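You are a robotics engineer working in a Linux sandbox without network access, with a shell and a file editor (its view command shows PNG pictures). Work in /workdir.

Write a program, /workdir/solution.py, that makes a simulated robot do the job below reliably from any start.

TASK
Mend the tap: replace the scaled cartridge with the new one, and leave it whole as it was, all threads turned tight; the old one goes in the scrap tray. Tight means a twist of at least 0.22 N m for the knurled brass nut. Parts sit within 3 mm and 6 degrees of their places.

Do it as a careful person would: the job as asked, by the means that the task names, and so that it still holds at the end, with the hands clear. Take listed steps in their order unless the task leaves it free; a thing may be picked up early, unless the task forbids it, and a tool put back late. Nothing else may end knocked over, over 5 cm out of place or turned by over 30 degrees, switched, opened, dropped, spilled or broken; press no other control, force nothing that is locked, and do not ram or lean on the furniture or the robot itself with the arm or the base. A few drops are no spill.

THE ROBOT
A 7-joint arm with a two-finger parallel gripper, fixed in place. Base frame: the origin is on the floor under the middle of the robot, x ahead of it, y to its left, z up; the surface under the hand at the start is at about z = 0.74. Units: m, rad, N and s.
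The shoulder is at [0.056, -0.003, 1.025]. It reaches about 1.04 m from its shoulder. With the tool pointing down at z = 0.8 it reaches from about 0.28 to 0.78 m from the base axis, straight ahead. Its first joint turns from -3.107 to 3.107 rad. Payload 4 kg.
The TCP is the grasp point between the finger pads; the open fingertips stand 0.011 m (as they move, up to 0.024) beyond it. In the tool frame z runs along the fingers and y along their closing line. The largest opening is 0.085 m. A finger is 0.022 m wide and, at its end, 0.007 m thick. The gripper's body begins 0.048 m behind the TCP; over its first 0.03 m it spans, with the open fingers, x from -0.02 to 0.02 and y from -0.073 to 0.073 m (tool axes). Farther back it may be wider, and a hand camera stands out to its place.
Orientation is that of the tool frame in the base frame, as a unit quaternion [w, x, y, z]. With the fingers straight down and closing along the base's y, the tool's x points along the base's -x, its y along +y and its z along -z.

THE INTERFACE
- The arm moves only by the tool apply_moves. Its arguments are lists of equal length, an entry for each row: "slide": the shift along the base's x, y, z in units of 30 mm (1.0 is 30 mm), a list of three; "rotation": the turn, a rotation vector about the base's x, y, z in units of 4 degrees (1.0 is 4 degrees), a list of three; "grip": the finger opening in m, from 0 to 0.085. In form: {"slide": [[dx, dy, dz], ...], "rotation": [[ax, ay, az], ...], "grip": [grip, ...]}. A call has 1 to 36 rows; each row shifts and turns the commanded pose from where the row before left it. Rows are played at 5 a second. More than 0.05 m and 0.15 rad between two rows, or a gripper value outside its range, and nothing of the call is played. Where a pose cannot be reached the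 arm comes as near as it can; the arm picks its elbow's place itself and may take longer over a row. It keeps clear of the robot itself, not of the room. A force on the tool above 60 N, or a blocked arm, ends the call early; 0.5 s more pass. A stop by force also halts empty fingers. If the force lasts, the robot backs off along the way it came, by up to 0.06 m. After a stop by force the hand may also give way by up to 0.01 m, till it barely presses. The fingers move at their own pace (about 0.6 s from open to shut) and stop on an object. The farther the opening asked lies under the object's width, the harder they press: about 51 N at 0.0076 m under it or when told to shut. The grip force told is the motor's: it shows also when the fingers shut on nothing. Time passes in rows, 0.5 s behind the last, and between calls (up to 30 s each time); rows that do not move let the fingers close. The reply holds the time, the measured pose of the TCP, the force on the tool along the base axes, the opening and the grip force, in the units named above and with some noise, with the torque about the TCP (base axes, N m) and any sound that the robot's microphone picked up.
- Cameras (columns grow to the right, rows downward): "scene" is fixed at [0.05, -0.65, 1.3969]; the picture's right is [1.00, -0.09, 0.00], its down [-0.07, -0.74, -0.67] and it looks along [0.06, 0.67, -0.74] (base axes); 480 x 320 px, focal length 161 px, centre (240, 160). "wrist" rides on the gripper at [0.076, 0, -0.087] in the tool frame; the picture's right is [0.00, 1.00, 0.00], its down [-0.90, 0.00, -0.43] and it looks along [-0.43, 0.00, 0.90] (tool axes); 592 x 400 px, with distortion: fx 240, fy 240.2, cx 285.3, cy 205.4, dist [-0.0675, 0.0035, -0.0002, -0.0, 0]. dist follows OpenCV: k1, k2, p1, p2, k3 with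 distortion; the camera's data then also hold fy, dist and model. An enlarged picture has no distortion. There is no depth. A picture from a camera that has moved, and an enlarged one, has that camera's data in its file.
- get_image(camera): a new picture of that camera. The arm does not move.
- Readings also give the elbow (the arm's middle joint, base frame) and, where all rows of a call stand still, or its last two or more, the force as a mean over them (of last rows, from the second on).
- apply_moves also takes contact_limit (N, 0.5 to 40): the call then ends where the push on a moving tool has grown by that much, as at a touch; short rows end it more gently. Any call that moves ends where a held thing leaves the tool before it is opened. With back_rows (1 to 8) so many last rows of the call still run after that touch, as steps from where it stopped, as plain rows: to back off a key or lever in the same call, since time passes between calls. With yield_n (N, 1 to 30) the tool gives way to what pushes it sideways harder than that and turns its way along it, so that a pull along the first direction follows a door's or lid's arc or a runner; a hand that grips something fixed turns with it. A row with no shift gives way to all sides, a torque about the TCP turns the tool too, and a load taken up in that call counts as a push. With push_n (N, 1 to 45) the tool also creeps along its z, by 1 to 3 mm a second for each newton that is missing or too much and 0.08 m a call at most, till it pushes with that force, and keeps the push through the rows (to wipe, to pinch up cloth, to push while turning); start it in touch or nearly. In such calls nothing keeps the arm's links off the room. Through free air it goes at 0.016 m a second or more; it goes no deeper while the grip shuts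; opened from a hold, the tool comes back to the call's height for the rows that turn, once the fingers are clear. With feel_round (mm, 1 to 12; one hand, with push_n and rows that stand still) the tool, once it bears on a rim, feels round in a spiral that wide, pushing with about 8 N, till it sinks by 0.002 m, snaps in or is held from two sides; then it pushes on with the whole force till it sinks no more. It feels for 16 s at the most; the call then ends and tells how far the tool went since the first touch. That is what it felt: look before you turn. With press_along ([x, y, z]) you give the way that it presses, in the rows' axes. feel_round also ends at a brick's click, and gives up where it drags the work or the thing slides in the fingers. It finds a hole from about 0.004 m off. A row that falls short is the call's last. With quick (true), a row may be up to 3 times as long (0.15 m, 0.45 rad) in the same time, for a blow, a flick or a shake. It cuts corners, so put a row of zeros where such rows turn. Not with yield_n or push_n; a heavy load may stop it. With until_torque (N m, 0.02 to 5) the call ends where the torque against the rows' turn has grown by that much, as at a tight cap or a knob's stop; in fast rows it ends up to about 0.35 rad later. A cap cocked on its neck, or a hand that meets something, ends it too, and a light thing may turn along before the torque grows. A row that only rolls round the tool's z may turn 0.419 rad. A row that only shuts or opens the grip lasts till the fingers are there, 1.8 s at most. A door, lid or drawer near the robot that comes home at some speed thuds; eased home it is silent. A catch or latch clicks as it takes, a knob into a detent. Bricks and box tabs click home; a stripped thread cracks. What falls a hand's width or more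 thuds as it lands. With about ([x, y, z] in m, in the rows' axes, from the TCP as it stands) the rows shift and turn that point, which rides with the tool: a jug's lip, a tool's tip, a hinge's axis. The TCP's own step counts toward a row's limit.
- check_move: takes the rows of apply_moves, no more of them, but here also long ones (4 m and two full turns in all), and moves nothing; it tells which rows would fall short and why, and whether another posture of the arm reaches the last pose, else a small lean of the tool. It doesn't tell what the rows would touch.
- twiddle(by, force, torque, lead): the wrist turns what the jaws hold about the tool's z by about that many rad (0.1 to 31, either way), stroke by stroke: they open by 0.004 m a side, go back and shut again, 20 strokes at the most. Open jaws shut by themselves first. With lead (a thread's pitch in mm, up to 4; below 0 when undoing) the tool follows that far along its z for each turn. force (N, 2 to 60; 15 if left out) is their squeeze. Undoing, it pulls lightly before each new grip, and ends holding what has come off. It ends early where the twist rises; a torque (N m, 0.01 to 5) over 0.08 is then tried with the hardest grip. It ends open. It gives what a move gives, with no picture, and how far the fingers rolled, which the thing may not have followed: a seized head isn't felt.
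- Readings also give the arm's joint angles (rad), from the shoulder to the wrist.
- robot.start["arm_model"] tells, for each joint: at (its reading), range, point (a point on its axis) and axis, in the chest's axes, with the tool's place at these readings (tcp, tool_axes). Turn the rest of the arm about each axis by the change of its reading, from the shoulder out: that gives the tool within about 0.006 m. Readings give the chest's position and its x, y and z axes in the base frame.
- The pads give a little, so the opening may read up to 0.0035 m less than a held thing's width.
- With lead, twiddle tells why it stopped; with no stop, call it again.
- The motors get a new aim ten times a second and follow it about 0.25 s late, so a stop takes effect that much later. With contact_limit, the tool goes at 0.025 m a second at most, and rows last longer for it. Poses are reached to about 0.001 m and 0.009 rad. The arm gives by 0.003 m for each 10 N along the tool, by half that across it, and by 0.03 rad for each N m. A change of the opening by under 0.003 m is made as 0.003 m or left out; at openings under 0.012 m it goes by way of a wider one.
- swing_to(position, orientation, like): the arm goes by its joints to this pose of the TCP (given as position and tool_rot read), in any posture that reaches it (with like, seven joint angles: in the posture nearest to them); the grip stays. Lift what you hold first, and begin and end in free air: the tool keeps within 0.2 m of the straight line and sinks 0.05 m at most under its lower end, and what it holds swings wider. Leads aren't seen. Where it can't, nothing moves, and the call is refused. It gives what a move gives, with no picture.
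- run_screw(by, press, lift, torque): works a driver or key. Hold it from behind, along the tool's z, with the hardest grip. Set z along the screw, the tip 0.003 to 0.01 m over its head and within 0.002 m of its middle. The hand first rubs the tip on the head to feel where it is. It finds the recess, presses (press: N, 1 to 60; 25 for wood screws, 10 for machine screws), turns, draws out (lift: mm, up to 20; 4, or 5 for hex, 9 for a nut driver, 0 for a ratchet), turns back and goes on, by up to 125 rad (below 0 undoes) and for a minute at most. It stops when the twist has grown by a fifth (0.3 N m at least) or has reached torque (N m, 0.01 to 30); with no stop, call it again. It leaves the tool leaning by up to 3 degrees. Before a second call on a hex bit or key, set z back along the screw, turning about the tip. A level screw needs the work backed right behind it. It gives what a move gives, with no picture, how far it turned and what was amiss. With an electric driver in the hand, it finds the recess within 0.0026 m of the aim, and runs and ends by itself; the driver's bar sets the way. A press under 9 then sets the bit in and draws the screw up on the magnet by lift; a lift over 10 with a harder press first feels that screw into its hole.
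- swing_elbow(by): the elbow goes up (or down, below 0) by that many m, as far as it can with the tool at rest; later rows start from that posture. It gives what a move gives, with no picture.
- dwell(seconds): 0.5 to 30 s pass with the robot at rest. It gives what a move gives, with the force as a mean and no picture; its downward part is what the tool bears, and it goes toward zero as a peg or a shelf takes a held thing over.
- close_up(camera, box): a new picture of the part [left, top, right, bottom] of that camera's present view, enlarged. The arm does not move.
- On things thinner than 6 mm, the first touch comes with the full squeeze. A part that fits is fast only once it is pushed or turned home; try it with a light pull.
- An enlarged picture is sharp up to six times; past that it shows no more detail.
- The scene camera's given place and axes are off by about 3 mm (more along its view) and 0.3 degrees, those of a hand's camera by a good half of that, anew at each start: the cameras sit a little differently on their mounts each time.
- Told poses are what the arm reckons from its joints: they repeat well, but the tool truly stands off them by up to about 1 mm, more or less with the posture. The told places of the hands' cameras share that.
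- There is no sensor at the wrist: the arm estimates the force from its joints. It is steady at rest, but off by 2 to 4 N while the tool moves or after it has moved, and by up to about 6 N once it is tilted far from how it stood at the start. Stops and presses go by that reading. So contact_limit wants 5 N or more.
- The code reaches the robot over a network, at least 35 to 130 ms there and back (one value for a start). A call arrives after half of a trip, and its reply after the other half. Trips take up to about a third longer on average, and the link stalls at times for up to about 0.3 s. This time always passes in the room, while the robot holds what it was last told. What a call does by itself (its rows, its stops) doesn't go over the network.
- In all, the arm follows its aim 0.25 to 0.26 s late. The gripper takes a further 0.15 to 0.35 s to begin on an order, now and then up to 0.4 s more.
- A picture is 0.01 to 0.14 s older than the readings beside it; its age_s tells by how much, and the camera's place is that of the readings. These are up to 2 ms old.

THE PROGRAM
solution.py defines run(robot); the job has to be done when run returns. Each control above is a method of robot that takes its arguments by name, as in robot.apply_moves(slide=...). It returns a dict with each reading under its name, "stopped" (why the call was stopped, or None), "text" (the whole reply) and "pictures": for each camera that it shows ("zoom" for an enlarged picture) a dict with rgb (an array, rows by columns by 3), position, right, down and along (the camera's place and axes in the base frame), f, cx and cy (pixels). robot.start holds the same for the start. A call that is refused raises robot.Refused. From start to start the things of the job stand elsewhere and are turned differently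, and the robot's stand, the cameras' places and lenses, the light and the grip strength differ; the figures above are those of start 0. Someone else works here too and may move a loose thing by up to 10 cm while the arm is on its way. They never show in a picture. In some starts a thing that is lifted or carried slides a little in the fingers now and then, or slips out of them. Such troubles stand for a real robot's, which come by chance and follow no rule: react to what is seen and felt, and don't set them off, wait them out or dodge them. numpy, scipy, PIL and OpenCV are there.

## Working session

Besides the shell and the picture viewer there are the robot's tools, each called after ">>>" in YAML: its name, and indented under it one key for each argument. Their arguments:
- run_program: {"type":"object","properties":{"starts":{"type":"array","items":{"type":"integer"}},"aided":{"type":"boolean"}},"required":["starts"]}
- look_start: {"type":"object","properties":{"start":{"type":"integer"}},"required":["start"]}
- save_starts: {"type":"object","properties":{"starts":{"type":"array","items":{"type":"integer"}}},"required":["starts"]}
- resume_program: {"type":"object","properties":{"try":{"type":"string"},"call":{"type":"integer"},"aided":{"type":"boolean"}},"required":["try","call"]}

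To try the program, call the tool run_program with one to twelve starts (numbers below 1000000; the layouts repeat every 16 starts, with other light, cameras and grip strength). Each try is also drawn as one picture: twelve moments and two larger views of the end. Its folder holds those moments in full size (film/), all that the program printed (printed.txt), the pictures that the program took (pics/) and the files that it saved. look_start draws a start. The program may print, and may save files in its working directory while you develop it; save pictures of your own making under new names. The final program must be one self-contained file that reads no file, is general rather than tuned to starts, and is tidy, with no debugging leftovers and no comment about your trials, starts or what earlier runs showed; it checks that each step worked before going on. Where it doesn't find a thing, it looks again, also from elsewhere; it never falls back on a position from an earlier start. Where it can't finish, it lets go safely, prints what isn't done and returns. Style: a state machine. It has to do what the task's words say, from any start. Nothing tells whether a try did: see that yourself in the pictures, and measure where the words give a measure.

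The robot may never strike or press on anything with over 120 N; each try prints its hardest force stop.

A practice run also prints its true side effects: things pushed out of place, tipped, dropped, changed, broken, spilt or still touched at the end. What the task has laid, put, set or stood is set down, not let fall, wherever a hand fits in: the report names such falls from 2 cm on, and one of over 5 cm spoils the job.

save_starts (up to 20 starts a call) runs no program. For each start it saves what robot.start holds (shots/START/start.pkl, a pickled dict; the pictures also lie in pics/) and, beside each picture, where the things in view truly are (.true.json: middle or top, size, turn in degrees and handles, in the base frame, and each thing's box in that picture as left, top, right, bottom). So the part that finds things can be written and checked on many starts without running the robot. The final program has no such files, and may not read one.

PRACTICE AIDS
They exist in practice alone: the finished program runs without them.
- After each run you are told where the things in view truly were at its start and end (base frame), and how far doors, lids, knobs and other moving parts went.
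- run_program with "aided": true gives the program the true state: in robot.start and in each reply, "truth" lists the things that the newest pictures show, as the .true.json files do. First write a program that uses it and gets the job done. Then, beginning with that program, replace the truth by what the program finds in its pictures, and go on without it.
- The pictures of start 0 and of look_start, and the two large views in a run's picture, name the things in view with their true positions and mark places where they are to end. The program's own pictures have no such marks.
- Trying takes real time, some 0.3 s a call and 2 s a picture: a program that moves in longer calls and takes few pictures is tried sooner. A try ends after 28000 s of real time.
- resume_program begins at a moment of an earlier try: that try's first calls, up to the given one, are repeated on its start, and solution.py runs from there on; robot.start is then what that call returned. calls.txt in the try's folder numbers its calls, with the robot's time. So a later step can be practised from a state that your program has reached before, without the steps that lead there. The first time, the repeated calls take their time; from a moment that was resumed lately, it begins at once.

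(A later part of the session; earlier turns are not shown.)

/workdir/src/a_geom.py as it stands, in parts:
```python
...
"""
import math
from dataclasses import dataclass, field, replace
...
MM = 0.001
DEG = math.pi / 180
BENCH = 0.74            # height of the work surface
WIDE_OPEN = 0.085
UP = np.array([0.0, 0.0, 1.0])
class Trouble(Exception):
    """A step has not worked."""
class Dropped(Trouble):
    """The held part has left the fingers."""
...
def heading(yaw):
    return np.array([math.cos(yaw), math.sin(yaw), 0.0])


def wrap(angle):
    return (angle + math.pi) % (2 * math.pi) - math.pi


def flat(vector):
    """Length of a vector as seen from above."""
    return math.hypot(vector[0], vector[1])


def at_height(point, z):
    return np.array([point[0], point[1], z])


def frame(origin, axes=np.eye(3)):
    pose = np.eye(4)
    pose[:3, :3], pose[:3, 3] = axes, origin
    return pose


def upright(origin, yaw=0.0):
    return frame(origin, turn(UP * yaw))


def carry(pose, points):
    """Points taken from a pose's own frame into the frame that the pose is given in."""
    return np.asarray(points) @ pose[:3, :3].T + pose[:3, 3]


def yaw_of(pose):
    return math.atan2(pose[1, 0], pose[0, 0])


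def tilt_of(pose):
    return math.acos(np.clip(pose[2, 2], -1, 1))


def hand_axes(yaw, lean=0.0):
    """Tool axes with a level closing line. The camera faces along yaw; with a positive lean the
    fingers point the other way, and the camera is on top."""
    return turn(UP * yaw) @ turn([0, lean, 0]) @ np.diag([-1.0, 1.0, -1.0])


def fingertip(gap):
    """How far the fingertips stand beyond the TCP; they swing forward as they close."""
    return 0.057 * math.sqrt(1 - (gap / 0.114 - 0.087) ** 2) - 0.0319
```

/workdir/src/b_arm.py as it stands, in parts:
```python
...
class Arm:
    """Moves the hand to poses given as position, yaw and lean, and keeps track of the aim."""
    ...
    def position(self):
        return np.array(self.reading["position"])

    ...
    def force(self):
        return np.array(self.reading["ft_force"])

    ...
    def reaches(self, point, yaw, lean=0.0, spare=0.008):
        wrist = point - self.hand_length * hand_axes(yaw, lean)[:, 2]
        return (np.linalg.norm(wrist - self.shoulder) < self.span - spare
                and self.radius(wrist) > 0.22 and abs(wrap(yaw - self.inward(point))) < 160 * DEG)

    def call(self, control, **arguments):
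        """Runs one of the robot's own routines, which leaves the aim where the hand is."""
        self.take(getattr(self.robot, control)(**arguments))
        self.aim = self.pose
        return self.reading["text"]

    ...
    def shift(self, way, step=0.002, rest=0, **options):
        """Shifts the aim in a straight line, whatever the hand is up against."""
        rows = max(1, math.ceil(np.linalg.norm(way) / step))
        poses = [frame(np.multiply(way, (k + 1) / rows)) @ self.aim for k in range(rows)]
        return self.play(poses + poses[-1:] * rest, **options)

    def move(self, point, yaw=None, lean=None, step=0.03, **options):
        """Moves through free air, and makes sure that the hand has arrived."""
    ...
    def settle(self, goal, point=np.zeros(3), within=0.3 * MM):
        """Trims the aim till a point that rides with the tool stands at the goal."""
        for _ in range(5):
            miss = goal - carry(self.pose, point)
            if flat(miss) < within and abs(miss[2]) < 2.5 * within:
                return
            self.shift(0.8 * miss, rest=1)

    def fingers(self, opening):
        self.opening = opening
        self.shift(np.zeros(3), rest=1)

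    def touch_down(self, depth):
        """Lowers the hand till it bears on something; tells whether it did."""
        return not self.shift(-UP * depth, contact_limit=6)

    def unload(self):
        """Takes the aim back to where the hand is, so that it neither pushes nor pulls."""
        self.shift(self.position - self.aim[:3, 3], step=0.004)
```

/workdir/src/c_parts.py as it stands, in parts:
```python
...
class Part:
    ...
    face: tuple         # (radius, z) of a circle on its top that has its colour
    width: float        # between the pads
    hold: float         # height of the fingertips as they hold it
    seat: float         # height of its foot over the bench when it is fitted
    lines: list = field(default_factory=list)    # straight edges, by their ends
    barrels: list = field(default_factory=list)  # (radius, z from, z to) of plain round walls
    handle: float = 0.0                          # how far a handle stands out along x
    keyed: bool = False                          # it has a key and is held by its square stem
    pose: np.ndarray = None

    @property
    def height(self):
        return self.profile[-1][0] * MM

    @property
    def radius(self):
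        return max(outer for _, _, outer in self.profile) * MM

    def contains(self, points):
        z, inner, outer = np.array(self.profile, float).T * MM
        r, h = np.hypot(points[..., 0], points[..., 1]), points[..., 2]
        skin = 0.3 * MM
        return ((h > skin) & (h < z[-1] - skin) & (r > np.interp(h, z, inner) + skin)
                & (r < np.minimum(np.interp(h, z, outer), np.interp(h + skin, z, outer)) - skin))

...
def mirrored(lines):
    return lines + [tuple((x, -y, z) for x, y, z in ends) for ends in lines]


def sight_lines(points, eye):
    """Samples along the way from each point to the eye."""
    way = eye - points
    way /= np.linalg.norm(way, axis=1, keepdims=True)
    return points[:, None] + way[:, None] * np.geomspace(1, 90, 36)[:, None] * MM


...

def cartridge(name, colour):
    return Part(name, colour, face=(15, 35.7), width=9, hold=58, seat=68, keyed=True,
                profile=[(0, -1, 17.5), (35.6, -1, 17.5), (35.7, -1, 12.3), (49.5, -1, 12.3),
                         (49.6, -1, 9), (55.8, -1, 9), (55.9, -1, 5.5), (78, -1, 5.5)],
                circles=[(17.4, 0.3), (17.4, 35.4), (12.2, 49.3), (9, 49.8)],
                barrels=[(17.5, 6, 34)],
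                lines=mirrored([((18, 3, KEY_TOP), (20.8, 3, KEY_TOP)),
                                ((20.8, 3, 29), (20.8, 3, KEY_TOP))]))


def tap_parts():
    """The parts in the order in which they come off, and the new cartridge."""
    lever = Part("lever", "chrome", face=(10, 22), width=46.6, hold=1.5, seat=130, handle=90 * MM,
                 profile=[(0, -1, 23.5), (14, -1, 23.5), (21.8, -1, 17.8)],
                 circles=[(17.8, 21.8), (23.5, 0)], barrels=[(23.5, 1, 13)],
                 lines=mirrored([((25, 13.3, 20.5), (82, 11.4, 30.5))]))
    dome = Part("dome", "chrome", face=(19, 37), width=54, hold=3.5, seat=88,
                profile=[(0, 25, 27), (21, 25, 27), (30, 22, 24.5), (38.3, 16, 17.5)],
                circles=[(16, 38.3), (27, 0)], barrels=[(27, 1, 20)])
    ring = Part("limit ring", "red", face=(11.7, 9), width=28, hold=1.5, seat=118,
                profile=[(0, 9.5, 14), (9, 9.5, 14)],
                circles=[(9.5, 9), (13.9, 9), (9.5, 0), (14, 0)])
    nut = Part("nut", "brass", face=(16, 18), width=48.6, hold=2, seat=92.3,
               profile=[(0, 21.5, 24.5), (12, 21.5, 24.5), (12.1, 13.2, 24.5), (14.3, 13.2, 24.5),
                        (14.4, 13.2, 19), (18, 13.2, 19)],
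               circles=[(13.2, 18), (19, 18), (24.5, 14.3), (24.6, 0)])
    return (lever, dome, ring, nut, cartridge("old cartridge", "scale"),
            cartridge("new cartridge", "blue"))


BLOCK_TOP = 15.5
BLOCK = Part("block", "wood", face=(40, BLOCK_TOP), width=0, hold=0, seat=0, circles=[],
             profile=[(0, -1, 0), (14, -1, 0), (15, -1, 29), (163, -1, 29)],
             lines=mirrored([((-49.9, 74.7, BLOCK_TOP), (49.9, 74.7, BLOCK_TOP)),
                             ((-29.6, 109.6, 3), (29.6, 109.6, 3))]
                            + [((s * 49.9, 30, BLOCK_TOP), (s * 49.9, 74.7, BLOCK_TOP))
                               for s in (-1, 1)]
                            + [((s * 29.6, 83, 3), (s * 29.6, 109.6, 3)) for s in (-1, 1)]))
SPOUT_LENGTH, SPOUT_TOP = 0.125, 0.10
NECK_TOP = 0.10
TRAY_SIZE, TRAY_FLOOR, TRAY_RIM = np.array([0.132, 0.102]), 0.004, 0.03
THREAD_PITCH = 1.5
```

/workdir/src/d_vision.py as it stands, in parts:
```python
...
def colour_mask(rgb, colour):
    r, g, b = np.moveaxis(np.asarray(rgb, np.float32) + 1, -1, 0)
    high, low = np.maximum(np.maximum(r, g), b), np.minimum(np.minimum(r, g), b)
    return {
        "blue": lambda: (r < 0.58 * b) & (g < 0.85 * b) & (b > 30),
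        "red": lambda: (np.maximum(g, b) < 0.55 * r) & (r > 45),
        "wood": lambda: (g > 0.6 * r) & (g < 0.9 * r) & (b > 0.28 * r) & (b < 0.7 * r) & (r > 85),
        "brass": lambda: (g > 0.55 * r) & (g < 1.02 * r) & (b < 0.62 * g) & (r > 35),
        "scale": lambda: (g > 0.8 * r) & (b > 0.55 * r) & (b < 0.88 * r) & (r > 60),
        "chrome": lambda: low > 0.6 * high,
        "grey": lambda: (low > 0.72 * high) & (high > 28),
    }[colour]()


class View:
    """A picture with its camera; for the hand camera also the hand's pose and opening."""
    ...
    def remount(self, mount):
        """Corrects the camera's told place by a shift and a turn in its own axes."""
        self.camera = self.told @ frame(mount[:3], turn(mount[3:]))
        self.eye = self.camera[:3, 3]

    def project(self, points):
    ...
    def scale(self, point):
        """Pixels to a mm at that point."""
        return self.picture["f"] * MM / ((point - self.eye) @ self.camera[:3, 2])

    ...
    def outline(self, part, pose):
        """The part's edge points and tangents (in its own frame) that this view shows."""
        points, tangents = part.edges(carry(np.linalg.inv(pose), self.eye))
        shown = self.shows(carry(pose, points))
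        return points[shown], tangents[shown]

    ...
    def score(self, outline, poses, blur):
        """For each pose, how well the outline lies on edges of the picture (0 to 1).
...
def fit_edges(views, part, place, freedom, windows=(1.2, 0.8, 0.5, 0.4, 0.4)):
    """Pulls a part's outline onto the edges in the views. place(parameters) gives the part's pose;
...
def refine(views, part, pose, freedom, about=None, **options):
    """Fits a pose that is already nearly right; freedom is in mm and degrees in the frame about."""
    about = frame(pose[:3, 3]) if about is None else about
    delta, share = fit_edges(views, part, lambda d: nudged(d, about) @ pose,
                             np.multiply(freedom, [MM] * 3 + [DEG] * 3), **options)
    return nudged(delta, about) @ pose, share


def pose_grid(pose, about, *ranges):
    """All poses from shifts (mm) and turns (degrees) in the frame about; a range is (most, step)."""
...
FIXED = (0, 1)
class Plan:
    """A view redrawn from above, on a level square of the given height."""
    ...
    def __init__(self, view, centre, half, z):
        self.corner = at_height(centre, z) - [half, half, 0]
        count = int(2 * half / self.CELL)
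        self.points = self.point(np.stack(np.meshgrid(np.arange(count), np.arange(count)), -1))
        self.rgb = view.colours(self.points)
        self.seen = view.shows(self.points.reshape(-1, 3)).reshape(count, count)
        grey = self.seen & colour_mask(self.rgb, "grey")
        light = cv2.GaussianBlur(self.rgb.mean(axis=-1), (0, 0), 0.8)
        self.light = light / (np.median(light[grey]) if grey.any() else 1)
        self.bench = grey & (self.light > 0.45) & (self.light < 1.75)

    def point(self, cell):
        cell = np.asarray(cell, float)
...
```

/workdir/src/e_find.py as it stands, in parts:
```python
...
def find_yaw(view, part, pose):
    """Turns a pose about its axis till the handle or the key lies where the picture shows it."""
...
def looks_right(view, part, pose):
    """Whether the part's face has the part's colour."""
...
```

```bash
cd /workdir; python3 - <<'E'
p='src/c_parts.py'; s=open(p).read()
s=s.replace("""lines=mirrored([((25, 13.3, 20.5), (82, 11.4, 30.5))]))""","""lines=mirrored([((22, 12.9, 18.5), (40, 11.6, 21)),
                                 ((42, 11.5, 21.5), (83, 10.3, 30))]))""")
s=s.replace("""    pose: np.ndarray = None
""","""    crown: float = 0.0                           # opening at which the fingertips bear on its top
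    entry: float = 0.0                           # how far over its seat it rests till driven home
    tight: bool = False                          # it takes a strong pull to get it off
    place: str = "tap"                           # tap, hand, bench or tray
    pose: np.ndarray = None
""")
s=s.replace("def cartridge(name, colour):","def cartridge(name, colour, place):")
s=s.replace("hold=58, seat=68, keyed=True,","hold=58, seat=68, keyed=True,\n                entry=26, tight=True, place=place,")
s=s.replace("seat=130, handle=90 * MM,","seat=130, handle=90 * MM,\n                 entry=3, tight=True,")
s=s.replace("hold=3.5, seat=88,","hold=3.5, seat=88,\n                crown=31, entry=2, tight=True,")
s=s.replace("hold=1.5, seat=118,","hold=1.5, seat=118, crown=20,")
s=s.replace("hold=2, seat=92.3,","hold=2, seat=92.3,\n               crown=28, entry=5.5,")
s=s.replace('cartridge("old cartridge", "scale")','cartridge("old cartridge", "scale", "tap")').replace('cartridge("new cartridge", "blue")','cartridge("new cartridge", "blue", "bench")')
s=s.replace("SPOUT_LENGTH, SPOUT_TOP = 0.125, 0.10","SPOUT_LENGTH, SPOUT_TOP = 0.115, 0.085")
open(p,'w').write(s)

p='src/d_vision.py'; s=open(p).read()
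s=s.replace("""(g < 1.02 * r) & (b < 0.62 * g) & (r > 35)""","""(g < 1.03 * r) & (b < 0.8 * g) & (r > 35)""")
open(p,'w').write(s)

p='src/b_arm.py'; s=open(p).read()
s+='''
    def swing_elbow(self, out):
        """With the elbow out to the side the arm pulls hardest; otherwise the elbow is on top."""
        for _ in range(8):
            swung = abs(self.reading["joint angles"][2])
            if swung > 1.2 if out else swung < 0.3:
                return
            self.call("swing_elbow", by=-0.035 if out else 0.3)
'''
open(p,'w').write(s)
E
cat > src/f_eyes.py <<'E'


class Eyes:
    """Takes the pictures, and knows how the hand camera really sits on its mount."""

    def __init__(self, robot, arm):
        self.robot, self.arm = robot, arm
        self.mount = np.zeros(6)
        self.first = View(robot.start["pictures"]["wrist"], arm.pose, arm.gap)
        self.camera_to_tool = np.linalg.inv(self.first.told) @ arm.pose
        self.offset = flat(np.linalg.inv(self.camera_to_tool)[:3, 3])

    def view(self, picture):
        view = View(picture, gap=self.arm.gap, mount=self.mount)
        view.tool = view.told @ self.camera_to_tool
        return view

    def scene(self):
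        return View(self.robot.get_image(camera="scene")["pictures"]["scene"])

    def wide(self):
        return self.view(self.robot.get_image(camera="wrist")["pictures"]["wrist"])

    def close(self, point, half):
        """An enlarged view that reaches about `half` to either side of a point."""
        point = carry(self.first.tool @ np.linalg.inv(self.arm.pose), point)
        size = np.array(self.first.rgb.shape[1::-1], float)
        box = size * np.clip(2 * half / MM * self.first.scale(point) / size[1], 1 / 6, 1)
        corner = np.clip(self.first.project(point) - box / 2, 0, size - box)
        reply = self.robot.close_up(camera="wrist", box=[int(b) for b in (*corner, *(corner + box))])
        return self.view(reply["pictures"]["zoom"])

    def calibrate(self, views, pose):
        """Fits the tap's block and the camera's mount together, from views at several yaws."""
        def place(x):
            for view in views:
                view.remount(x[3:])
            return upright(pose[:3, 3] + [x[0], x[1], 0], yaw_of(pose) + x[2])

        freedom = np.array([10 * MM, 10 * MM, 5 * DEG] + [3 * MM] * 3 + [0.2 * DEG] * 3)
        x, share = fit_edges(views, BLOCK, place, freedom, windows=(7, 5, 3, 2, 1, 0.6, 0.6))
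        self.mount = x[3:]
        return place(x), share

    def blobs(self, view, colour, z, smallest, largest, bridge=0.01):
        """Patches of a colour on the bench within the arm's reach, the largest first."""
        plan = Plan(view, self.arm.shoulder, 0.9, BENCH + z)
        if colour == "chrome":
            mask = plan.busy | ~plan.bench
        else:
            mask = colour_mask(plan.rgb, colour)
        if colour != "red":
            mask &= ~ndimage.binary_dilation(colour_mask(plan.rgb, "red"), iterations=3)
        return [blob for blob in plan.blobs(mask, smallest, largest, bridge)
                if 0.2 < self.arm.radius(blob[0]) < 0.9]


# ---------------------------------------------------------------------------- the bench

def hand_spheres(gap):
    """The hand as spheres (x, y, z, radius) in the tool frame."""
    side = [(0, gap / 2 + 0.004, fingertip(gap) - 0.01, 0.012), (0, gap / 2 + 0.01, -0.015, 0.018),
            (0, 0.02 + 0.4 * gap, -0.055, 0.024), (0.08, 0.02, -0.105, 0.03)]
    return np.array(side + [(x, -y, z, r) for x, y, z, r in side]
                    + [(0, 0, z, 0.046) for z in (-0.1, -0.15, -0.2)])


class Bench:
    """What stands where, and where there is room."""

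    def __init__(self, parts):
        self.parts = parts
        self.tap = None
        self.tray = None
        self.plan = None
        self.bare = None

    def seat(self, part):
        """The pose of a part that is fitted; a key lies opposite the spout."""
        return upright(self.tap[:3, 3] + UP * part.seat * MM, yaw_of(self.tap) + math.pi * part.keyed)

    def tap_top(self):
        return max([NECK_TOP] + [p.seat * MM + p.height for p in self.parts if p.place == "tap"])

    def chart(self, view):
        """Adds the bare bench that a view shows to the map."""
        self.plan = Plan(view, self.tap[:3, 3], 0.55, BENCH)
        self.bare = self.plan.bench if self.bare is None else self.bare | self.plan.bench

    def posts(self, but):
        """All that stands on the bench but one part, as posts (x, y, radius, height)."""
        posts = [(self.tap[:3, 3], 0.028, self.tap_top())]
        posts += [(carry(self.tap, [x, 0, 0]), 0.016, SPOUT_TOP)
                  for x in np.linspace(0.04, SPOUT_LENGTH - 0.012, 4)]
        posts += [(carry(self.tap, [x, y, 0]), 0.03, BLOCK_TOP * MM)
                  for x in (-0.025, 0.025) for y in (-0.05, 0, 0.05)]
        if self.tray is not None:
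            posts += [(carry(self.tray, [x, y, 0]), 0.032, TRAY_RIM)
                      for x in (-0.04, 0, 0.04) for y in (-0.025, 0.025)]
        for part in self.parts:
            if part is not but and part.place in ("bench", "tray") and part.pose is not None:
                posts += [(carry(part.pose, [x, 0, 0]), r, part.height) for x, r in part.footprint]
        return np.array([(point[0], point[1], r, height) for point, r, height in posts])

    def clearance(self, part, pose, hand, gap):
        """The room round a part at this pose and round the hand that comes down on it."""
        spheres = hand_spheres(gap)
        bodies = np.c_[carry(hand, spheres[:, :3]), spheres[:, 3]]
        if pose is not None:
            bodies = np.vstack([bodies] + [(*carry(pose, [x, 0, r]), r) for x, r in part.footprint])
        posts = self.posts(part)
        apart = np.linalg.norm(bodies[:, None, :2] - posts[:, :2], axis=-1) - posts[:, 2]
        over = bodies[:, None, 2] - BENCH - posts[:, 3]
        return (np.hypot(np.maximum(apart, 0), np.maximum(over, 0)) - bodies[:, None, 3]).min()

    def spots(self, arm):
        """Bare places with the room round each; roomy ones near the tap and the robot come first."""
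        room = ndimage.distance_transform_edt(ndimage.median_filter(self.bare, 3)) * Plan.CELL
        points, room = self.plan.points[::8, ::8].reshape(-1, 3), room[::8, ::8].ravel()
        radii = np.linalg.norm(points[:, :2] - arm.shoulder[:2], axis=1)
        cost = (np.linalg.norm(points - self.tap[:3, 3], axis=1) + 3 * np.maximum(0.09 - room, 0)
                + 2 * np.maximum(np.abs(radii - 0.52) - 0.08, 0))
        usable = (room > 0.05) & (radii < 0.7)
        return points[usable][np.argsort(cost[usable])]

    def strike_off(self, spot):
        self.bare &= np.linalg.norm(self.plan.points - spot, axis=-1) > 0.03
E
python3 - <<'E'
p='/workdir/src/c_parts.py'; s=open(p).read()
s=s.replace("""    def contains(self, points):""","""    @property
    def footprint(self):
        \"\"\"Its outline from above, as discs (x, radius).\"\"\"
        return [(0, self.radius)] + [(x, 0.014) for x in np.arange(0.04, self.handle, 0.02)]

    def contains(self, points):""")
open(p,'w').write(s)
p='/workdir/src/d_vision.py'; s=open(p).read()
s=s.replace("""        self.bench = grey & (self.light > 0.45) & (self.light < 1.75)
""","""        self.bench = grey & (self.light > 0.45) & (self.light < 1.75)
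        self.busy = ndimage.morphological_gradient(self.light, 3) > 0.3
""")
open(p,'w').write(s)
E
cat > src/g_job.py <<'E'


# ---------------------------------------------------------------------------- the job

PULL_LEAN = 42 * DEG    # leaning keeps the wrist near the shoulder, which then has strength to spare
TIGHT = 0.5             # N m on the nut, with a margin over what the task asks
SURE = 0.42             # share of an outline that has to lie on edges
TRIES = 6               # for each step


def grip_pose(part, pose, yaw, lean=0.0):
    """Where the TCP has to be to hold an upright part."""
    tips = (pose[:3, 3] + UP * (part.hold * MM + 0.011 * abs(math.sin(lean)))
            - heading(yaw) * 0.0095 * math.sin(lean))
    return tips - fingertip(part.width * MM) * hand_axes(yaw, lean)[:, 2]


class Job:
    """The state machine. A state does one thing, checks it, and returns the state that follows."""

    def __init__(self, robot):
        self.arm = Arm(robot)
        self.eyes = Eyes(robot, self.arm)
        parts = tap_parts()
        self.lever, self.dome, self.ring, self.nut, self.old, self.new = parts
        self.bench = Bench(parts)
        self.steps = [(part, "bench") for part in parts[:4]] + [(self.old, "tray")]
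        self.steps += [(part, "tap") for part in (self.new, self.nut, self.ring, self.dome, self.lever)]
        self.held = None    # pose of the held part in the tool frame
        self.tries = 0

    @property
    def part(self):
        return self.steps[0][0]

    @property
    def goal(self):
        return self.steps[0][1]

    def run(self):
        state = self.survey
        while state is not None:
            try:
                state = state()
            except (Trouble, self.arm.robot.Refused) as trouble:
                print(f"{state.__name__}: {trouble}")
                self.tries += 1
                if state == self.give_up:
                    return
                state = self.recover if self.tries < TRIES else self.give_up

    # ------------------------------------------------------------------ getting about

    def cruise_height(self):
        """The TCP's height at which the fingers and what they hold pass over the tap."""
        hang = 0.026
        if self.held is not None:
            hang = max(hang, -(self.arm.pose[:3, :3] @ self.held[:3, 3])[2])
        return BENCH + self.bench.tap_top() + 0.012 + hang

    def rise(self):
        if self.arm.position[2] < self.cruise_height() - 3 * MM:
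            self.arm.move(at_height(self.arm.position, self.cruise_height()), step=0.01)

    def travel(self, point, yaw, lean=0.0):
        self.rise()
        self.arm.move(at_height(point, self.cruise_height()), yaw, lean)

    def hover(self, point):
        """Brings the camera over a point, or as near to that as the arm reaches."""
        yaw, radius = self.arm.inward(point), self.arm.radius(point)
        self.travel(point + heading(yaw) * (radius - np.clip(radius - self.eyes.offset, 0.3, 0.68)), yaw)

    def stand_upright(self, elbow_out=False):
        """Changes the arm's posture over the bench, with an empty hand that hardly leans."""
        if (abs(self.arm.reading["joint angles"][2]) > 0.6) != elbow_out:
            yaw = self.arm.inward(self.arm.position)
            self.travel(self.arm.shoulder - heading(yaw) * 0.6, yaw, 12 * DEG)
            self.arm.swing_elbow(elbow_out)

    def lookouts(self):
        """Views of the bench: from here, from the fixed camera, then from high up all round."""
        yield self.eyes.wide()
        yield self.eyes.scene()
        ahead = self.arm.inward(self.arm.position)
        for swing in (0, 30, -30, 60, -60):
            yaw = ahead + swing * DEG
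            self.rise()
            self.arm.move(at_height(self.arm.shoulder - heading(yaw) * 0.55, BENCH + 0.31), yaw, 20 * DEG)
            yield self.eyes.wide()

    # ------------------------------------------------------------------ holding a part

    def open_for(self, part):
        self.arm.fingers(min(WIDE_OPEN, part.width * MM + 0.026))

    def close_on(self, part):
        """Shuts the fingers, and checks by their opening that they have the part."""
        self.arm.fingers(0.0)
        if abs(self.arm.gap - part.width * MM) > 3.5 * MM:
            self.open_for(part)
            raise Trouble(f"the fingers have not got the {part.name}")
        self.held = np.linalg.inv(self.arm.pose) @ part.pose
        self.held[1, 3] = 0

    def let_go(self, place):
        part = self.part
        part.place, part.pose, self.held = place, self.arm.pose @ self.held, None
        self.open_for(part)

    def check_hold(self):
        """Looks how the part sits in the fingers, for it may have slid."""
        part = self.part
        view = self.eyes.close(carry(self.arm.pose @ self.held, UP * min(part.height / 2, 0.03)), 0.04)
        for slack in ((4, 6), (12, 30)):
            pose, share = find_held(view, part, view.tool @ self.held, slack)
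            if share > SURE:
                self.held = np.linalg.inv(view.tool) @ pose
                return
        self.arm.fingers(0.0)
        if self.arm.gap < part.width * MM - 3.5 * MM:
            raise Dropped(f"the {part.name} is no longer in the fingers")

    def hand_for(self, pose):
        """Position, yaw and lean of the hand that has the held part upright at this pose."""
        lean = math.atan2(self.held[0, 2], -self.held[2, 2])
        yaw = self.arm.inward(pose[:3, 3])
        if self.part.lines:
            yaw = yaw_of(pose) - yaw_of(hand_axes(0, lean) @ self.held[:3, :3])
        return pose[:3, 3] - hand_axes(yaw, lean) @ self.held[:3, 3], yaw, lean

    def present(self, pose, height):
        """Holds the part upright at some height over a pose."""
        point, yaw, lean = self.hand_for(pose)
        self.arm.move(point + UP * height, yaw, lean, step=0.015)

    def foot(self):
        return carry(self.arm.pose, self.held[:3, 3])

    def stand_on(self, pose):
        """Lowers the held part onto a surface, by touch."""
        self.travel(*self.hand_for(pose))
        self.present(pose, 0.035)
        self.check_hold()
        self.present(pose, 0.012)
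        touched = self.arm.touch_down(0.025)
        if not touched or abs(self.foot()[2] - pose[2, 3]) > 7 * MM:
            raise Trouble(f"the {self.part.name} has not come down where it should")
        self.arm.unload()

    # ------------------------------------------------------------------ states: looking

    def survey(self):
        """Finds the tap by its wooden block."""
        for view in self.lookouts():
            for middle, _, _ in self.eyes.blobs(view, "wood", BLOCK_TOP * MM, 0.06, 0.2, 0.05):
                self.hover(middle)
                for near, _, yaw in self.eyes.blobs(self.eyes.wide(), "wood", BLOCK_TOP * MM,
                                                    0.06, 0.2, 0.05):
                    if flat(near - middle) < 0.06:
                        pose, share = find_block(self.eyes.close(near, 0.12), near, yaw)
                        if share > SURE:
                            self.bench.tap = pose
                            return self.measure_tap
        raise Trouble("the tap is not to be seen")

    def measure_tap(self):
        """Looks at the tap from all sides: for its axis, the camera's mount, and the bench round it."""
        rough, self.bench.tap = self.bench.tap, None
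        axis, close, wide = rough[:3, 3], [], []
        for swing in (-110, 0, 110):
            self.travel(axis, self.arm.inward(axis) + swing * DEG)
            close.append(self.eyes.close(axis + UP * 0.02, 0.1))
            wide.append(self.eyes.wide())
        self.hover(axis)
        close.append(self.eyes.close(axis + UP * 0.02, 0.13))
        wide.append(self.eyes.wide())
        pose, share = self.eyes.calibrate(close, rough)
        if share < 0.6:
            raise Trouble("the tap's block does not look as it should")
        handle = find_yaw(close[-1], self.lever, frame(UP * self.lever.seat * MM) @ pose)
        if abs(wrap(yaw_of(handle) - yaw_of(pose))) > math.pi / 2:
            pose = upright(pose[:3, 3], yaw_of(pose) + math.pi)
        self.bench.tap = pose
        for view in wide + [self.eyes.first]:
            view.remount(self.eyes.mount)
            self.bench.chart(view)
        self.find_tray(wide)
        self.find_loose(self.new)
        return self.next_step

    def find_tray(self, views=()):
        for view in itertools.chain(views, self.lookouts()):
            for middle, sides, yaw in self.eyes.blobs(view, "red", TRAY_RIM, 0.07, 0.19, 0.03):
                if np.abs(sides - TRAY_SIZE).max() < 0.025:
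                    self.bench.tray = upright(at_height(middle, BENCH + TRAY_FLOOR), yaw)
                    return
        raise Trouble("the scrap tray is not to be seen")

    def sight(self, part, place):
        """Whether the part stands on the bench near this place; if so its pose is noted."""
        self.hover(place)
        near = upright(at_height(place, BENCH))
        view = self.eyes.close(near[:3, 3] + UP * part.height / 2, max(0.06, part.handle + 0.015))
        pose, share = find_standing(view, part, near, 25)
        if share > SURE:
            part.place, part.pose = "bench", pose
        return share > SURE

    def find_loose(self, part):
        """Looks for a loose part: where it was last, then at whatever may be it."""
        last = self.bench.tap[:3, 3] if part.pose is None else part.pose[:3, 3]
        if part.pose is not None and self.sight(part, last):
            return
        taken = [self.bench.tap[:3, 3]] + [p.pose[:3, 3] for p in self.bench.parts if p is not part
                                           and p.place == "bench" and p.colour == part.colour]
        for view in self.lookouts():
            blobs = self.eyes.blobs(view, part.colour, min(part.height / 2, 0.025),
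                                    part.radius, 2 * part.radius + part.height + part.handle + 0.02)
            for middle, sides, yaw in sorted(blobs, key=lambda blob: flat(blob[0] - last))[:4]:
                ends = (-1, 1) if part.handle and sides[0] > 0.075 else (0,)
                for end in ends:
                    place = middle + end * heading(yaw) * (sides[0] / 2 - part.radius)
                    if all(flat(place - other) > 0.02 for other in taken):
                        if self.sight(part, place):
                            return
                        taken.append(place)
        raise Trouble(f"the {part.name} is not to be seen")

    # ------------------------------------------------------------------ states: sequence

    def next_step(self):
        if not self.steps:
            return self.withdraw
        if self.goal != "tap" and self.part.place == "tap":
            return self.grip_fitted
        return self.pick

    def step_done(self):
        self.rise()
        self.steps.pop(0)
        self.tries = 0
        return self.next_step

    def withdraw(self):
        self.rise()
        self.arm.fingers(WIDE_OPEN)
        yaw = self.arm.inward(self.arm.position)
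        self.arm.move(at_height(self.arm.shoulder - heading(yaw) * 0.42, BENCH + 0.3), yaw, 0.0)

    # ------------------------------------------------------------------ states: taking apart

    def grip_fitted(self):
        part, arm = self.part, self.arm
        part.pose = self.bench.seat(part)
        yaw = yaw_of(self.bench.tap) if part.lines else arm.inward(part.pose[:3, 3])
        lean = PULL_LEAN * part.tight
        point = grip_pose(part, part.pose, yaw, lean)
        self.stand_upright(elbow_out=part.tight)
        self.open_for(part)
        self.travel(point, yaw, lean)
        arm.move(point, step=0.008, contact_limit=12)
        arm.settle(point, within=0.5 * MM)
        if part is self.nut:
            return self.unscrew
        self.close_on(part)
        return self.pull_off

    def pull_off(self):
        """Pulls straight up, harder and harder, till the part follows."""
        arm, start = self.arm, self.arm.position
        free = (self.part.entry + 5) * MM
        while arm.position[2] - start[2] < free:
            if arm.aim[2, 3] - arm.position[2] > 0.03 or not arm.shift(UP * 0.004, step=0.002, rest=1):
                arm.unload()
                raise Trouble(f"the {self.part.name} does not come off")
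        return self.lift_off

    def unscrew(self):
        for _ in range(5):
            text = self.arm.call("twiddle", by=-2 * math.pi, force=30, lead=-THREAD_PITCH)
            if "come off" in text:
                self.nut.pose = frame(UP * self.nut.entry * MM) @ self.nut.pose
                self.close_on(self.nut)
                return self.lift_off
        raise Trouble("the nut does not come off")

    def lift_off(self):
        part = self.part
        part.place = "hand"
        self.rise()
        self.check_hold()
        if self.foot()[2] < BENCH + self.bench.tap_top() or self.arm.gap < part.width * MM - 3.5 * MM:
            raise Dropped(f"the {part.name} has not come along")
        return self.scrap if self.goal == "tray" else self.park

    def park(self):
        """Sets the held part down at a free spot, turned so that it is easy to take again."""
        part, arm = self.part, self.arm
        for spot in self.bench.spots(arm):
            pose = upright(spot, arm.inward(spot) + math.pi * part.keyed)
            point, yaw, lean = self.hand_for(pose)
            if not all(arm.reaches(at_height(point, z), yaw, lean)
                       for z in (point[2], self.cruise_height())):
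                continue
            hands = (frame(point, hand_axes(yaw, lean)),
                     frame(grip_pose(part, pose, arm.inward(spot)), hand_axes(arm.inward(spot))))
            if min(self.bench.clearance(part, pose, hand, WIDE_OPEN) for hand in hands) > 0.025:
                break
        else:
            raise Trouble(f"there is no room for the {part.name}")
        self.travel(point, yaw, lean)
        plan = Plan(self.eyes.wide(), spot, part.radius + 0.012, BENCH)
        plan.seen &= ~part.contains(sight_lines(
            carry(np.linalg.inv(arm.pose @ self.held), plan.points.reshape(-1, 3)),
            carry(np.linalg.inv(arm.pose @ self.held), plan.eye))).any(axis=1).reshape(plan.seen.shape)
        self.stand_on(pose)
        self.let_go("bench")
        part.pose = upright(at_height(part.pose[:3, 3], BENCH), yaw_of(part.pose))
        return self.step_done if self.goal == "bench" else self.pick

    def scrap(self):
        """Stands the old cartridge in the tray, and sees that the tray is still round it."""
        def over_tray():
            middle = self.bench.tray[:3, 3]
            return upright(middle, self.arm.inward(middle) + math.pi)

        point, yaw, lean = self.hand_for(over_tray())
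        self.travel(point + heading(yaw) * 0.06, yaw, lean)
        self.find_tray()
        self.stand_on(over_tray())
        self.let_go("tray")
        self.rise()
        self.stand_upright()
        self.hover(self.bench.tray[:3, 3])
        self.find_tray()
        inside = carry(np.linalg.inv(self.bench.tray), self.part.pose[:3, 3])[:2]
        if (np.abs(inside) > TRAY_SIZE / 2).any():
            self.part.place = "bench"
            raise Trouble("the old cartridge has missed the tray")
        return self.step_done

    # ------------------------------------------------------------------ states: putting together

    def choose_grip(self, part):
        """Yaw and lean for a loose part: in reach, with room, and as upright as may be."""
        inward = self.arm.inward(part.pose[:3, 3])
        if part.lines:
            usual = yaw_of(part.pose) + math.pi * part.keyed
            yaws = usual + np.arange(0, 360, 90 if part.keyed else 180) * DEG
        else:
            usual, yaws = inward, inward + np.arange(0, 360, 15) * DEG
        options = []
        for yaw, lean in itertools.product(yaws, np.array([0, 20, 30, 40, 50]) * DEG):
            point = grip_pose(part, part.pose, yaw, lean)
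            if all(self.arm.reaches(at_height(point, z), yaw, lean)
                   for z in (point[2], self.cruise_height() + part.hold * MM / 2)):
                room = self.bench.clearance(part, None, frame(point, hand_axes(yaw, lean)),
                                            min(WIDE_OPEN, part.width * MM + 0.026))
                options.append((min(room, 0.012) / 0.004 - lean - 0.1 * abs(wrap(yaw - usual)), yaw, lean))
        if not options:
            raise Trouble(f"the {part.name} is out of reach")
        return max(options)[1:]

    def pick(self):
        """Takes a loose part from the bench, with a last look just over it."""
        part, arm = self.part, self.arm
        self.rise()
        self.stand_upright()
        self.open_for(part)
        self.find_loose(part)
        yaw, lean = self.choose_grip(part)
        point = grip_pose(part, part.pose, yaw, lean)
        self.travel(point, yaw, lean)
        arm.move(point + UP * (part.height - part.hold * MM + 0.012), step=0.015)
        view = self.eyes.close(part.pose[:3, 3] + UP * part.height / 2, 0.045)
        pose, share = refine([view], part, part.pose, [2, 2, 0.3, 0.01, 0.01, 2 * bool(part.lines) + 0.01],
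                             windows=(2, 1.2, 0.8, 0.5, 0.4))
        if share * looks_right(view, part, pose) < SURE:
            raise Trouble(f"the {part.name} is no longer where it was")
        part.pose = pose
        point = grip_pose(part, pose, yaw, lean)
        arm.move(point, step=0.004, contact_limit=8)
        arm.settle(point, within=0.5 * MM)
        self.close_on(part)
        part.place = "hand"
        arm.shift(UP * 0.02, step=0.005)
        self.check_hold()
        if self.goal != "tap":
            return self.scrap if self.goal == "tray" else self.park
        return self.fit

    def fit(self):
        """Lowers the held part into or over the tap, feeling for the way if it catches."""
        part, arm = self.part, self.arm
        seat = self.bench.seat(part)
        point, yaw, lean = self.hand_for(seat)
        if abs(lean) > 12 * DEG or abs(wrap(yaw - arm.inward(point))) > 125 * DEG:
            return self.park
        clear = BENCH + self.bench.tap_top() + 0.005 - seat[2, 3]
        self.travel(point, yaw, lean)
        self.check_hold()
        self.present(seat, clear)
        arm.settle(seat[:3, 3] + UP * clear, self.held[:3, 3])
        arm.sounds = ""
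        arm.touch_down(clear + 0.008)
        if self.foot()[2] - seat[2, 3] > (part.entry + 2.5) * MM:
            self.feel_round()
        if self.foot()[2] - seat[2, 3] > (part.entry + 2.5) * MM:
            raise Trouble(f"the {part.name} does not go on")
        if part.keyed:
            self.push(30, until=lambda: self.foot()[2] < seat[2, 3] + 0.5 * MM)
        arm.unload()
        self.let_go("tap")
        return self.screw_on if part is self.nut else self.press_home

    def feel_round(self):
        self.arm.call("apply_moves", slide=[[0, 0, 0]] * 3, rotation=[[0, 0, 0]] * 3,
                      grip=[0.0] * 3, push_n=10, feel_round=3, press_along=[0, 0, -1])

    def push(self, most, until):
        """Presses down harder and harder, up to a force or till something has happened."""
        arm = self.arm
        while not until() and arm.force[2] < most and arm.position[2] - arm.aim[2, 3] < 0.045:
            if not arm.shift(-UP * 0.003, step=0.0015, rest=1):
                break

    def screw_on(self):
        nut, arm = self.nut, self.arm
        point = grip_pose(nut, frame(UP * nut.entry * MM) @ self.bench.seat(nut), 0.0)
        arm.move(point, arm.inward(point), 0.0, step=0.003)
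        arm.settle(point)
        for _ in range(5):
            text = arm.call("twiddle", by=2 * math.pi, force=30, lead=THREAD_PITCH, torque=TIGHT)
            arm.opening = arm.gap
            if "rose to the torque" in text:
                return self.press_home
        raise Trouble("the nut does not get tight")

    def press_home(self):
        """Bears on the part's top with the fingertips: to make it click, and to feel its height."""
        part, arm = self.part, self.arm
        clicks = part in (self.dome, self.lever)
        top = self.bench.seat(part)[:3, 3] + UP * (part.height + fingertip(part.crown * MM))
        arm.move(at_height(arm.position, top[2] + 0.012), step=0.008)
        arm.move(top + UP * 0.012, arm.inward(top), 0.0)
        arm.fingers(part.crown * MM)
        arm.settle(top + UP * 0.01)
        arm.touch_down(0.016)
        if part.tight:
            self.push(52 if clicks else 25, until=lambda: clicks and "snap" in arm.sounds)
            arm.shift(UP * (top[2] + 0.005 - arm.aim[2, 3]), step=0.004)
            arm.touch_down(0.012)
        proud = arm.position[2] - top[2]
        arm.shift(UP * 0.012, step=0.004)
        if abs(proud) > 2.5 * MM or clicks and "snap" not in arm.sounds:
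            raise Trouble(f"the {part.name} is not home ({proud / MM:.1f} mm)")
        return self.step_done

    # ------------------------------------------------------------------ states: when it goes wrong

    def recover(self):
        self.tries = TRIES
        return self.give_up

    def give_up(self):
        print("Not done:", ", ".join(f"{part.name} to the {goal}" for part, goal in self.steps))


def run(robot):
    Job(robot).run()
E
cat >> src/e_find.py <<'E'


def find_block(view, middle, yaw):
    """Fits the tap's block to a patch of wood with this middle and this long side."""
    near = upright(at_height(middle, BENCH), yaw + math.pi / 2)
    poses = pose_grid(near, near, (20, 2), (20, 2), FIXED, FIXED, FIXED, (12, 2))
    pose = poses[view.score(view.outline(BLOCK, near), poses, 1.5).argmax()]
    return refine([view], BLOCK, pose, [3, 3, 3, 0.01, 0.01, 2], windows=(3, 2, 1.5, 1.2))
E
sed -i 's/^import math$/import itertools\nimport math/' src/a_geom.py
python3 - <<'E'
p='/workdir/src/g_job.py'; s=open(p).read()
i=s.index("        self.travel(point, yaw, lean)\n        plan = Plan("); j=s.index("        self.stand_on(pose)\n        self.let_go(\"bench\")")
s=s[:i]+s[j:]
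s=s.replace("""        self.bench.tap = pose
        for view in wide""","""        self.bench.tap = upright(at_height(pose[:3, 3], BENCH), yaw_of(pose))
        for view in wide""").replace("self.bench.tap = pose\n                            return","self.bench.tap = upright(at_height(pose[:3, 3], BENCH), yaw_of(pose))\n                            return")
open(p,'w').write(s)
E
cat > dev/tail.py <<'E'


# ======================= development logging (not part of the final program)
import pickle, traceback, time as _time
_STD=('time_s','position','tool_rot','ft_force','moment','finger_gap','grasp_force','joint angles','elbow','chest position','chest axes','mean force','stops so far',"joints allow a turn about the tool's z of")
_NAMES={'lever':'lever','dome':'dome','limit ring':'ring','nut':'nut','old cartridge':'scaled','new cartridge':'new'}
class _Spy:
    def __init__(s,r): s._r=r; s.start=r.start; s.Refused=r.Refused; s.n=0; s.truth=None; s.t=0; s.log=open('log.txt','w')
    def __getattr__(s,k):
        f=getattr(s._r,k)
        def g(**kw):
            s.n+=1; r=f(**kw)
            if r.get('truth'): s.truth=r['truth']
            if 'position' in r:
                s.t=r['time_s']; extra=[l for l in r['text'].split('\n') if l.split(':')[0] not in _STD]
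                o={a:b for a,b in kw.items() if a not in('slide','rotation','grip')}
                d=np.sum(kw['slide'],0)*30 if 'slide' in kw else np.zeros(3)
                print(s.n,k,o or '','d %.1f %.1f %.1f'%tuple(d),'p %.1f %.1f %.1f'%tuple(np.array(r['position'])*1e3),'F',*r['ft_force'],'M',*r['moment'],'g %.1f'%(r['finger_gap']*1e3),'j3 %.2f'%r['joint angles'][2],*extra,file=s.log,flush=True)
                for l in extra:
                    if 'heard' in l or 'left the tool' in l or 'out of reach' in l or (k=='twiddle' and 'stopped' in l) or 'feel_round' in kw or 'above 60' in l: print('     #%d'%s.n,l[:150],'Fz',r['ft_force'][2])
            return r
        return g
def _ps(p): return '(%.1f %.1f %.1f) y%.1f t%.1f'%(*(p[:3,3]*1e3),yaw_of(p)/DEG,tilt_of(p)/DEG)
_count=[0]
def _truth(part):
    for t in _spy.truth or []:
        if _NAMES.get(part.name,'?') in t['name'] and 'centre' in t: return 'T(%.0f %.0f %.0f) y%.0f t%s'%(t['centre'][0]*1e3,t['centre'][1]*1e3,t['foot_top_z'][0]*1e3,t['yaw']+(90 if part.keyed else -90),t['tilt'])
    return ''
def _save(kind,view,part,near,pose,share,extra=None):
    _count[0]+=1; name='v%02d_%s_%s'%(_count[0],kind,part.name.split()[0])
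    im=np.ascontiguousarray(view.picture['rgb'][:,:,::-1])
    pickle.dump(dict(picture={k:v for k,v in view.picture.items() if k!='rgb'},png=cv2.imencode('.png',im)[1],tool=view.tool,gap=view.gap,mount=_job.eyes.mount,part=part.name,near=near,pose=pose,share=share,extra=extra,truth=_spy.truth),open(name+'.pkl','wb'))
    return name
_fs,_fh=find_standing,find_held
def find_standing(view,part,near,spread):
    pose,share=_fs(view,part,near,spread); n=_save('stand',view,part,near,pose,share,spread)
    print('   ',n,_ps(pose),'%.2f'%share,_truth(part)); return pose,share
def find_held(view,part,near,slack):
    pose,share=_fh(view,part,near,slack); n=_save('held',view,part,near,pose,share,slack)
    d=view.tool[:3,:3].T@(pose[:3,3]-near[:3,3])*1e3
    print('   ',n,_ps(pose),'d %.1f %.1f %.1f'%tuple(d),'%.2f'%share,_truth(part)); return pose,share
def _wrap(name):
    f=getattr(Job,name)
    def g(self,*a,**k):
        print('%s %s #%d %.0fs'%(name,self.part.name if self.steps else '',_spy.n,_spy.t)); r=f(self,*a,**k)
        if name=='measure_tap': print('    tap',_ps(self.bench.tap),'mount',np.round(self.eyes.mount[:3]*1e3,1),np.round(self.eyes.mount[3:]/DEG,2),'tray',_ps(self.bench.tray))
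        return r
    g.__name__=name; setattr(Job,name,g)
for _n in ('survey','measure_tap','grip_fitted','park','scrap','pick','fit','screw_on','press_home','recover','withdraw'): _wrap(_n)
def run(robot):
    global _spy,_job
    _spy=_Spy(robot); _job=Job(_spy)
    try:
        if '_setup' in globals(): _setup(_job)
        _job.run()
    except Exception: traceback.print_exc(file=__import__('sys').stdout)
    print('END %.0fs'%_spy.t,_spy.n,'calls; steps left',len(_job.steps))
E
cat > dev/build.sh <<'E'
#!/bin/bash
cd /workdir; cat src/[a-y]_*.py "$@" > solution.py; python3 -c "import ast;ast.parse(open('solution.py').read())" && python3 -m pyflakes solution.py 2>/dev/null | head; wc -l solution.py
E
chmod +x dev/build.sh; dev/build.sh dev/tail.py
```

```text
1319 solution.py
```

>>> run_program:
  starts: [0]
  aided: true

```text
start 0: the program ran to its end; ended at 662 s after 295 calls; force stops 0; side effects: none; picture: runs/015_start0/film.png
truly, at the start (base frame, m): new cartridge middle [0.323, -0.442, 0.779], turned 59.0 degrees; chrome dome middle [0.453, -0.452, 0.848], turned -135.0 degrees; tap lever middle [0.429, -0.429, 0.886], turned -135.0 degrees; scrap tray top [0.264, -0.582, 0.744], turned -135.0 degrees
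truly, at the end (base frame, m): new cartridge middle [0.454, -0.454, 0.847], turned -135.0 degrees; red limit ring middle [0.452, -0.453, 0.863], turned -134.0 degrees; knurled brass nut middle [0.453, -0.452, 0.842], turned -132.0 degrees; chrome dome middle [0.453, -0.452, 0.848], turned -132.0 degrees; tap lever middle [0.435, -0.263, 0.757], turned -125.0 degrees; scaled cartridge middle [0.265, -0.584, 0.783], turned -161.0 degrees; scrap tray top [0.264, -0.582, 0.744], turned -135.0 degrees; scrap tray middle [0.264, -0.582, 0.755], turned -135.0 degrees; leaflet middle [0.694, -0.707, 0.873], turned -129.0 degrees
truly, parts that move: plumbing tool box lid turns from 0 (shut) to 105 (open) degrees: -0 at the start, -0 to -0 on the way, -0 at the end
1.9 901.8) y135.2 t0.5 d 1.2 -0.2 -3.2 0.72 T(453 -452 902) y-41 t0
park nut #92 264s
    v10_held_nut (526.4 -187.9 776.6) y-17.2 t0.1 d 0.1 -0.0 -0.1 0.76 T(526 -187 776) y-193 t0
grip_fitted old cartridge #100 282s
    v11_held_old (450.5 -452.7 853.0) y-44.5 t1.1 d 0.4 0.4 -0.7 0.90 T(453 -453 852) y-45 t1
scrap old cartridge #122 310s
    v12_held_old (262.8 -582.4 780.0) y-70.6 t0.3 d 0.5 0.0 -0.6 0.75 T(264 -583 778) y-71 t1
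     #134 out of reach, approached as far as the arm can: row 1 Fz -0.2
pick new cartridge #136 329s
    v13_stand_new (324.8 -443.4 740.5) y149.7 t0.0 0.78 T(323 -442 740) y149 t0
    v14_held_new (324.2 -443.2 761.0) y149.5 t0.7 d -0.2 -0.4 0.2 0.88 T(323 -442 760) y149 t0
fit new cartridge #148 346s
    v15_held_new (450.9 -453.5 851.9) y-44.6 t0.2 d -0.2 0.1 0.8 0.77 T(452 -454 852) y-45 t1
press_home new cartridge #166 373s
pick nut #184 396s
    v16_stand_nut (526.5 -187.8 740.3) y-0.0 t0.0 0.79 T(526 -187 740) y-193 t0
    v17_held_nut (526.7 -188.8 760.6) y-0.1 t0.0 d 0.9 -0.3 0.3 0.71 T(526 -188 760) y-193 t0
fit nut #199 414s
    v18_held_nut (451.9 -453.2 900.5) y-27.0 t0.1 d -0.0 -0.0 0.1 0.70 T(452 -452 900) y-220 t0
     #205 the tool went since the first touch: [0.0011, -0.0007, -0.0094] Fz 1.2
     #205 stopped in row 3: it sank and bears again, or is held from two sides; the commanded pose is now the measured one Fz 1.2
screw_on nut #207 432s
     #217 stopped: the twist at the wrist rose to the torque asked for Fz 1.3
press_home nut #217 552s
pick limit ring #228 565s
    v19_stand_limit (221.5 -411.6 740.1) y0.0 t0.0 0.78 T(222 -410 740) y-244 t0
    v20_held_limit (221.0 -412.1 760.1) y-0.0 t0.8 d -0.2 -0.2 0.7 0.81 T(221 -411 760) y-244 t0
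fit limit ring #238 577s
    v21_held_limit (452.5 -453.2 899.5) y19.3 t1.0 d 0.6 -0.0 -0.6 0.74 T(452 -452 898) y-224 t1
press_home limit ring #245 591s
pick dome #253 602s
    v22_stand_dome (557.9 -297.5 739.8) y-0.0 t0.0 0.83 T(558 -297 740) y-206 t0
    v23_held_dome (558.4 -297.8 759.7) y0.0 t0.0 d 0.7 -0.1 -0.1 0.85 T(559 -297 760) y-206 t0
fit dome #263 616s
    v24_held_dome (452.4 -454.3 902.3) y-18.4 t0.4 d -0.1 -0.1 0.1 0.89 T(452 -453 902) y-224 t0
press_home dome #276 638s
     #294 heard: snap Fz 34.1
     #295 stopped in row 8: the held thing left the tool; the commanded pose is now the measured one Fz -1.4
press_home: the part has slipped out of the fingers
recover dome #295 662s
Not done: dome to the tap, lever to the tap
END 662s 295 calls; steps left 2
```

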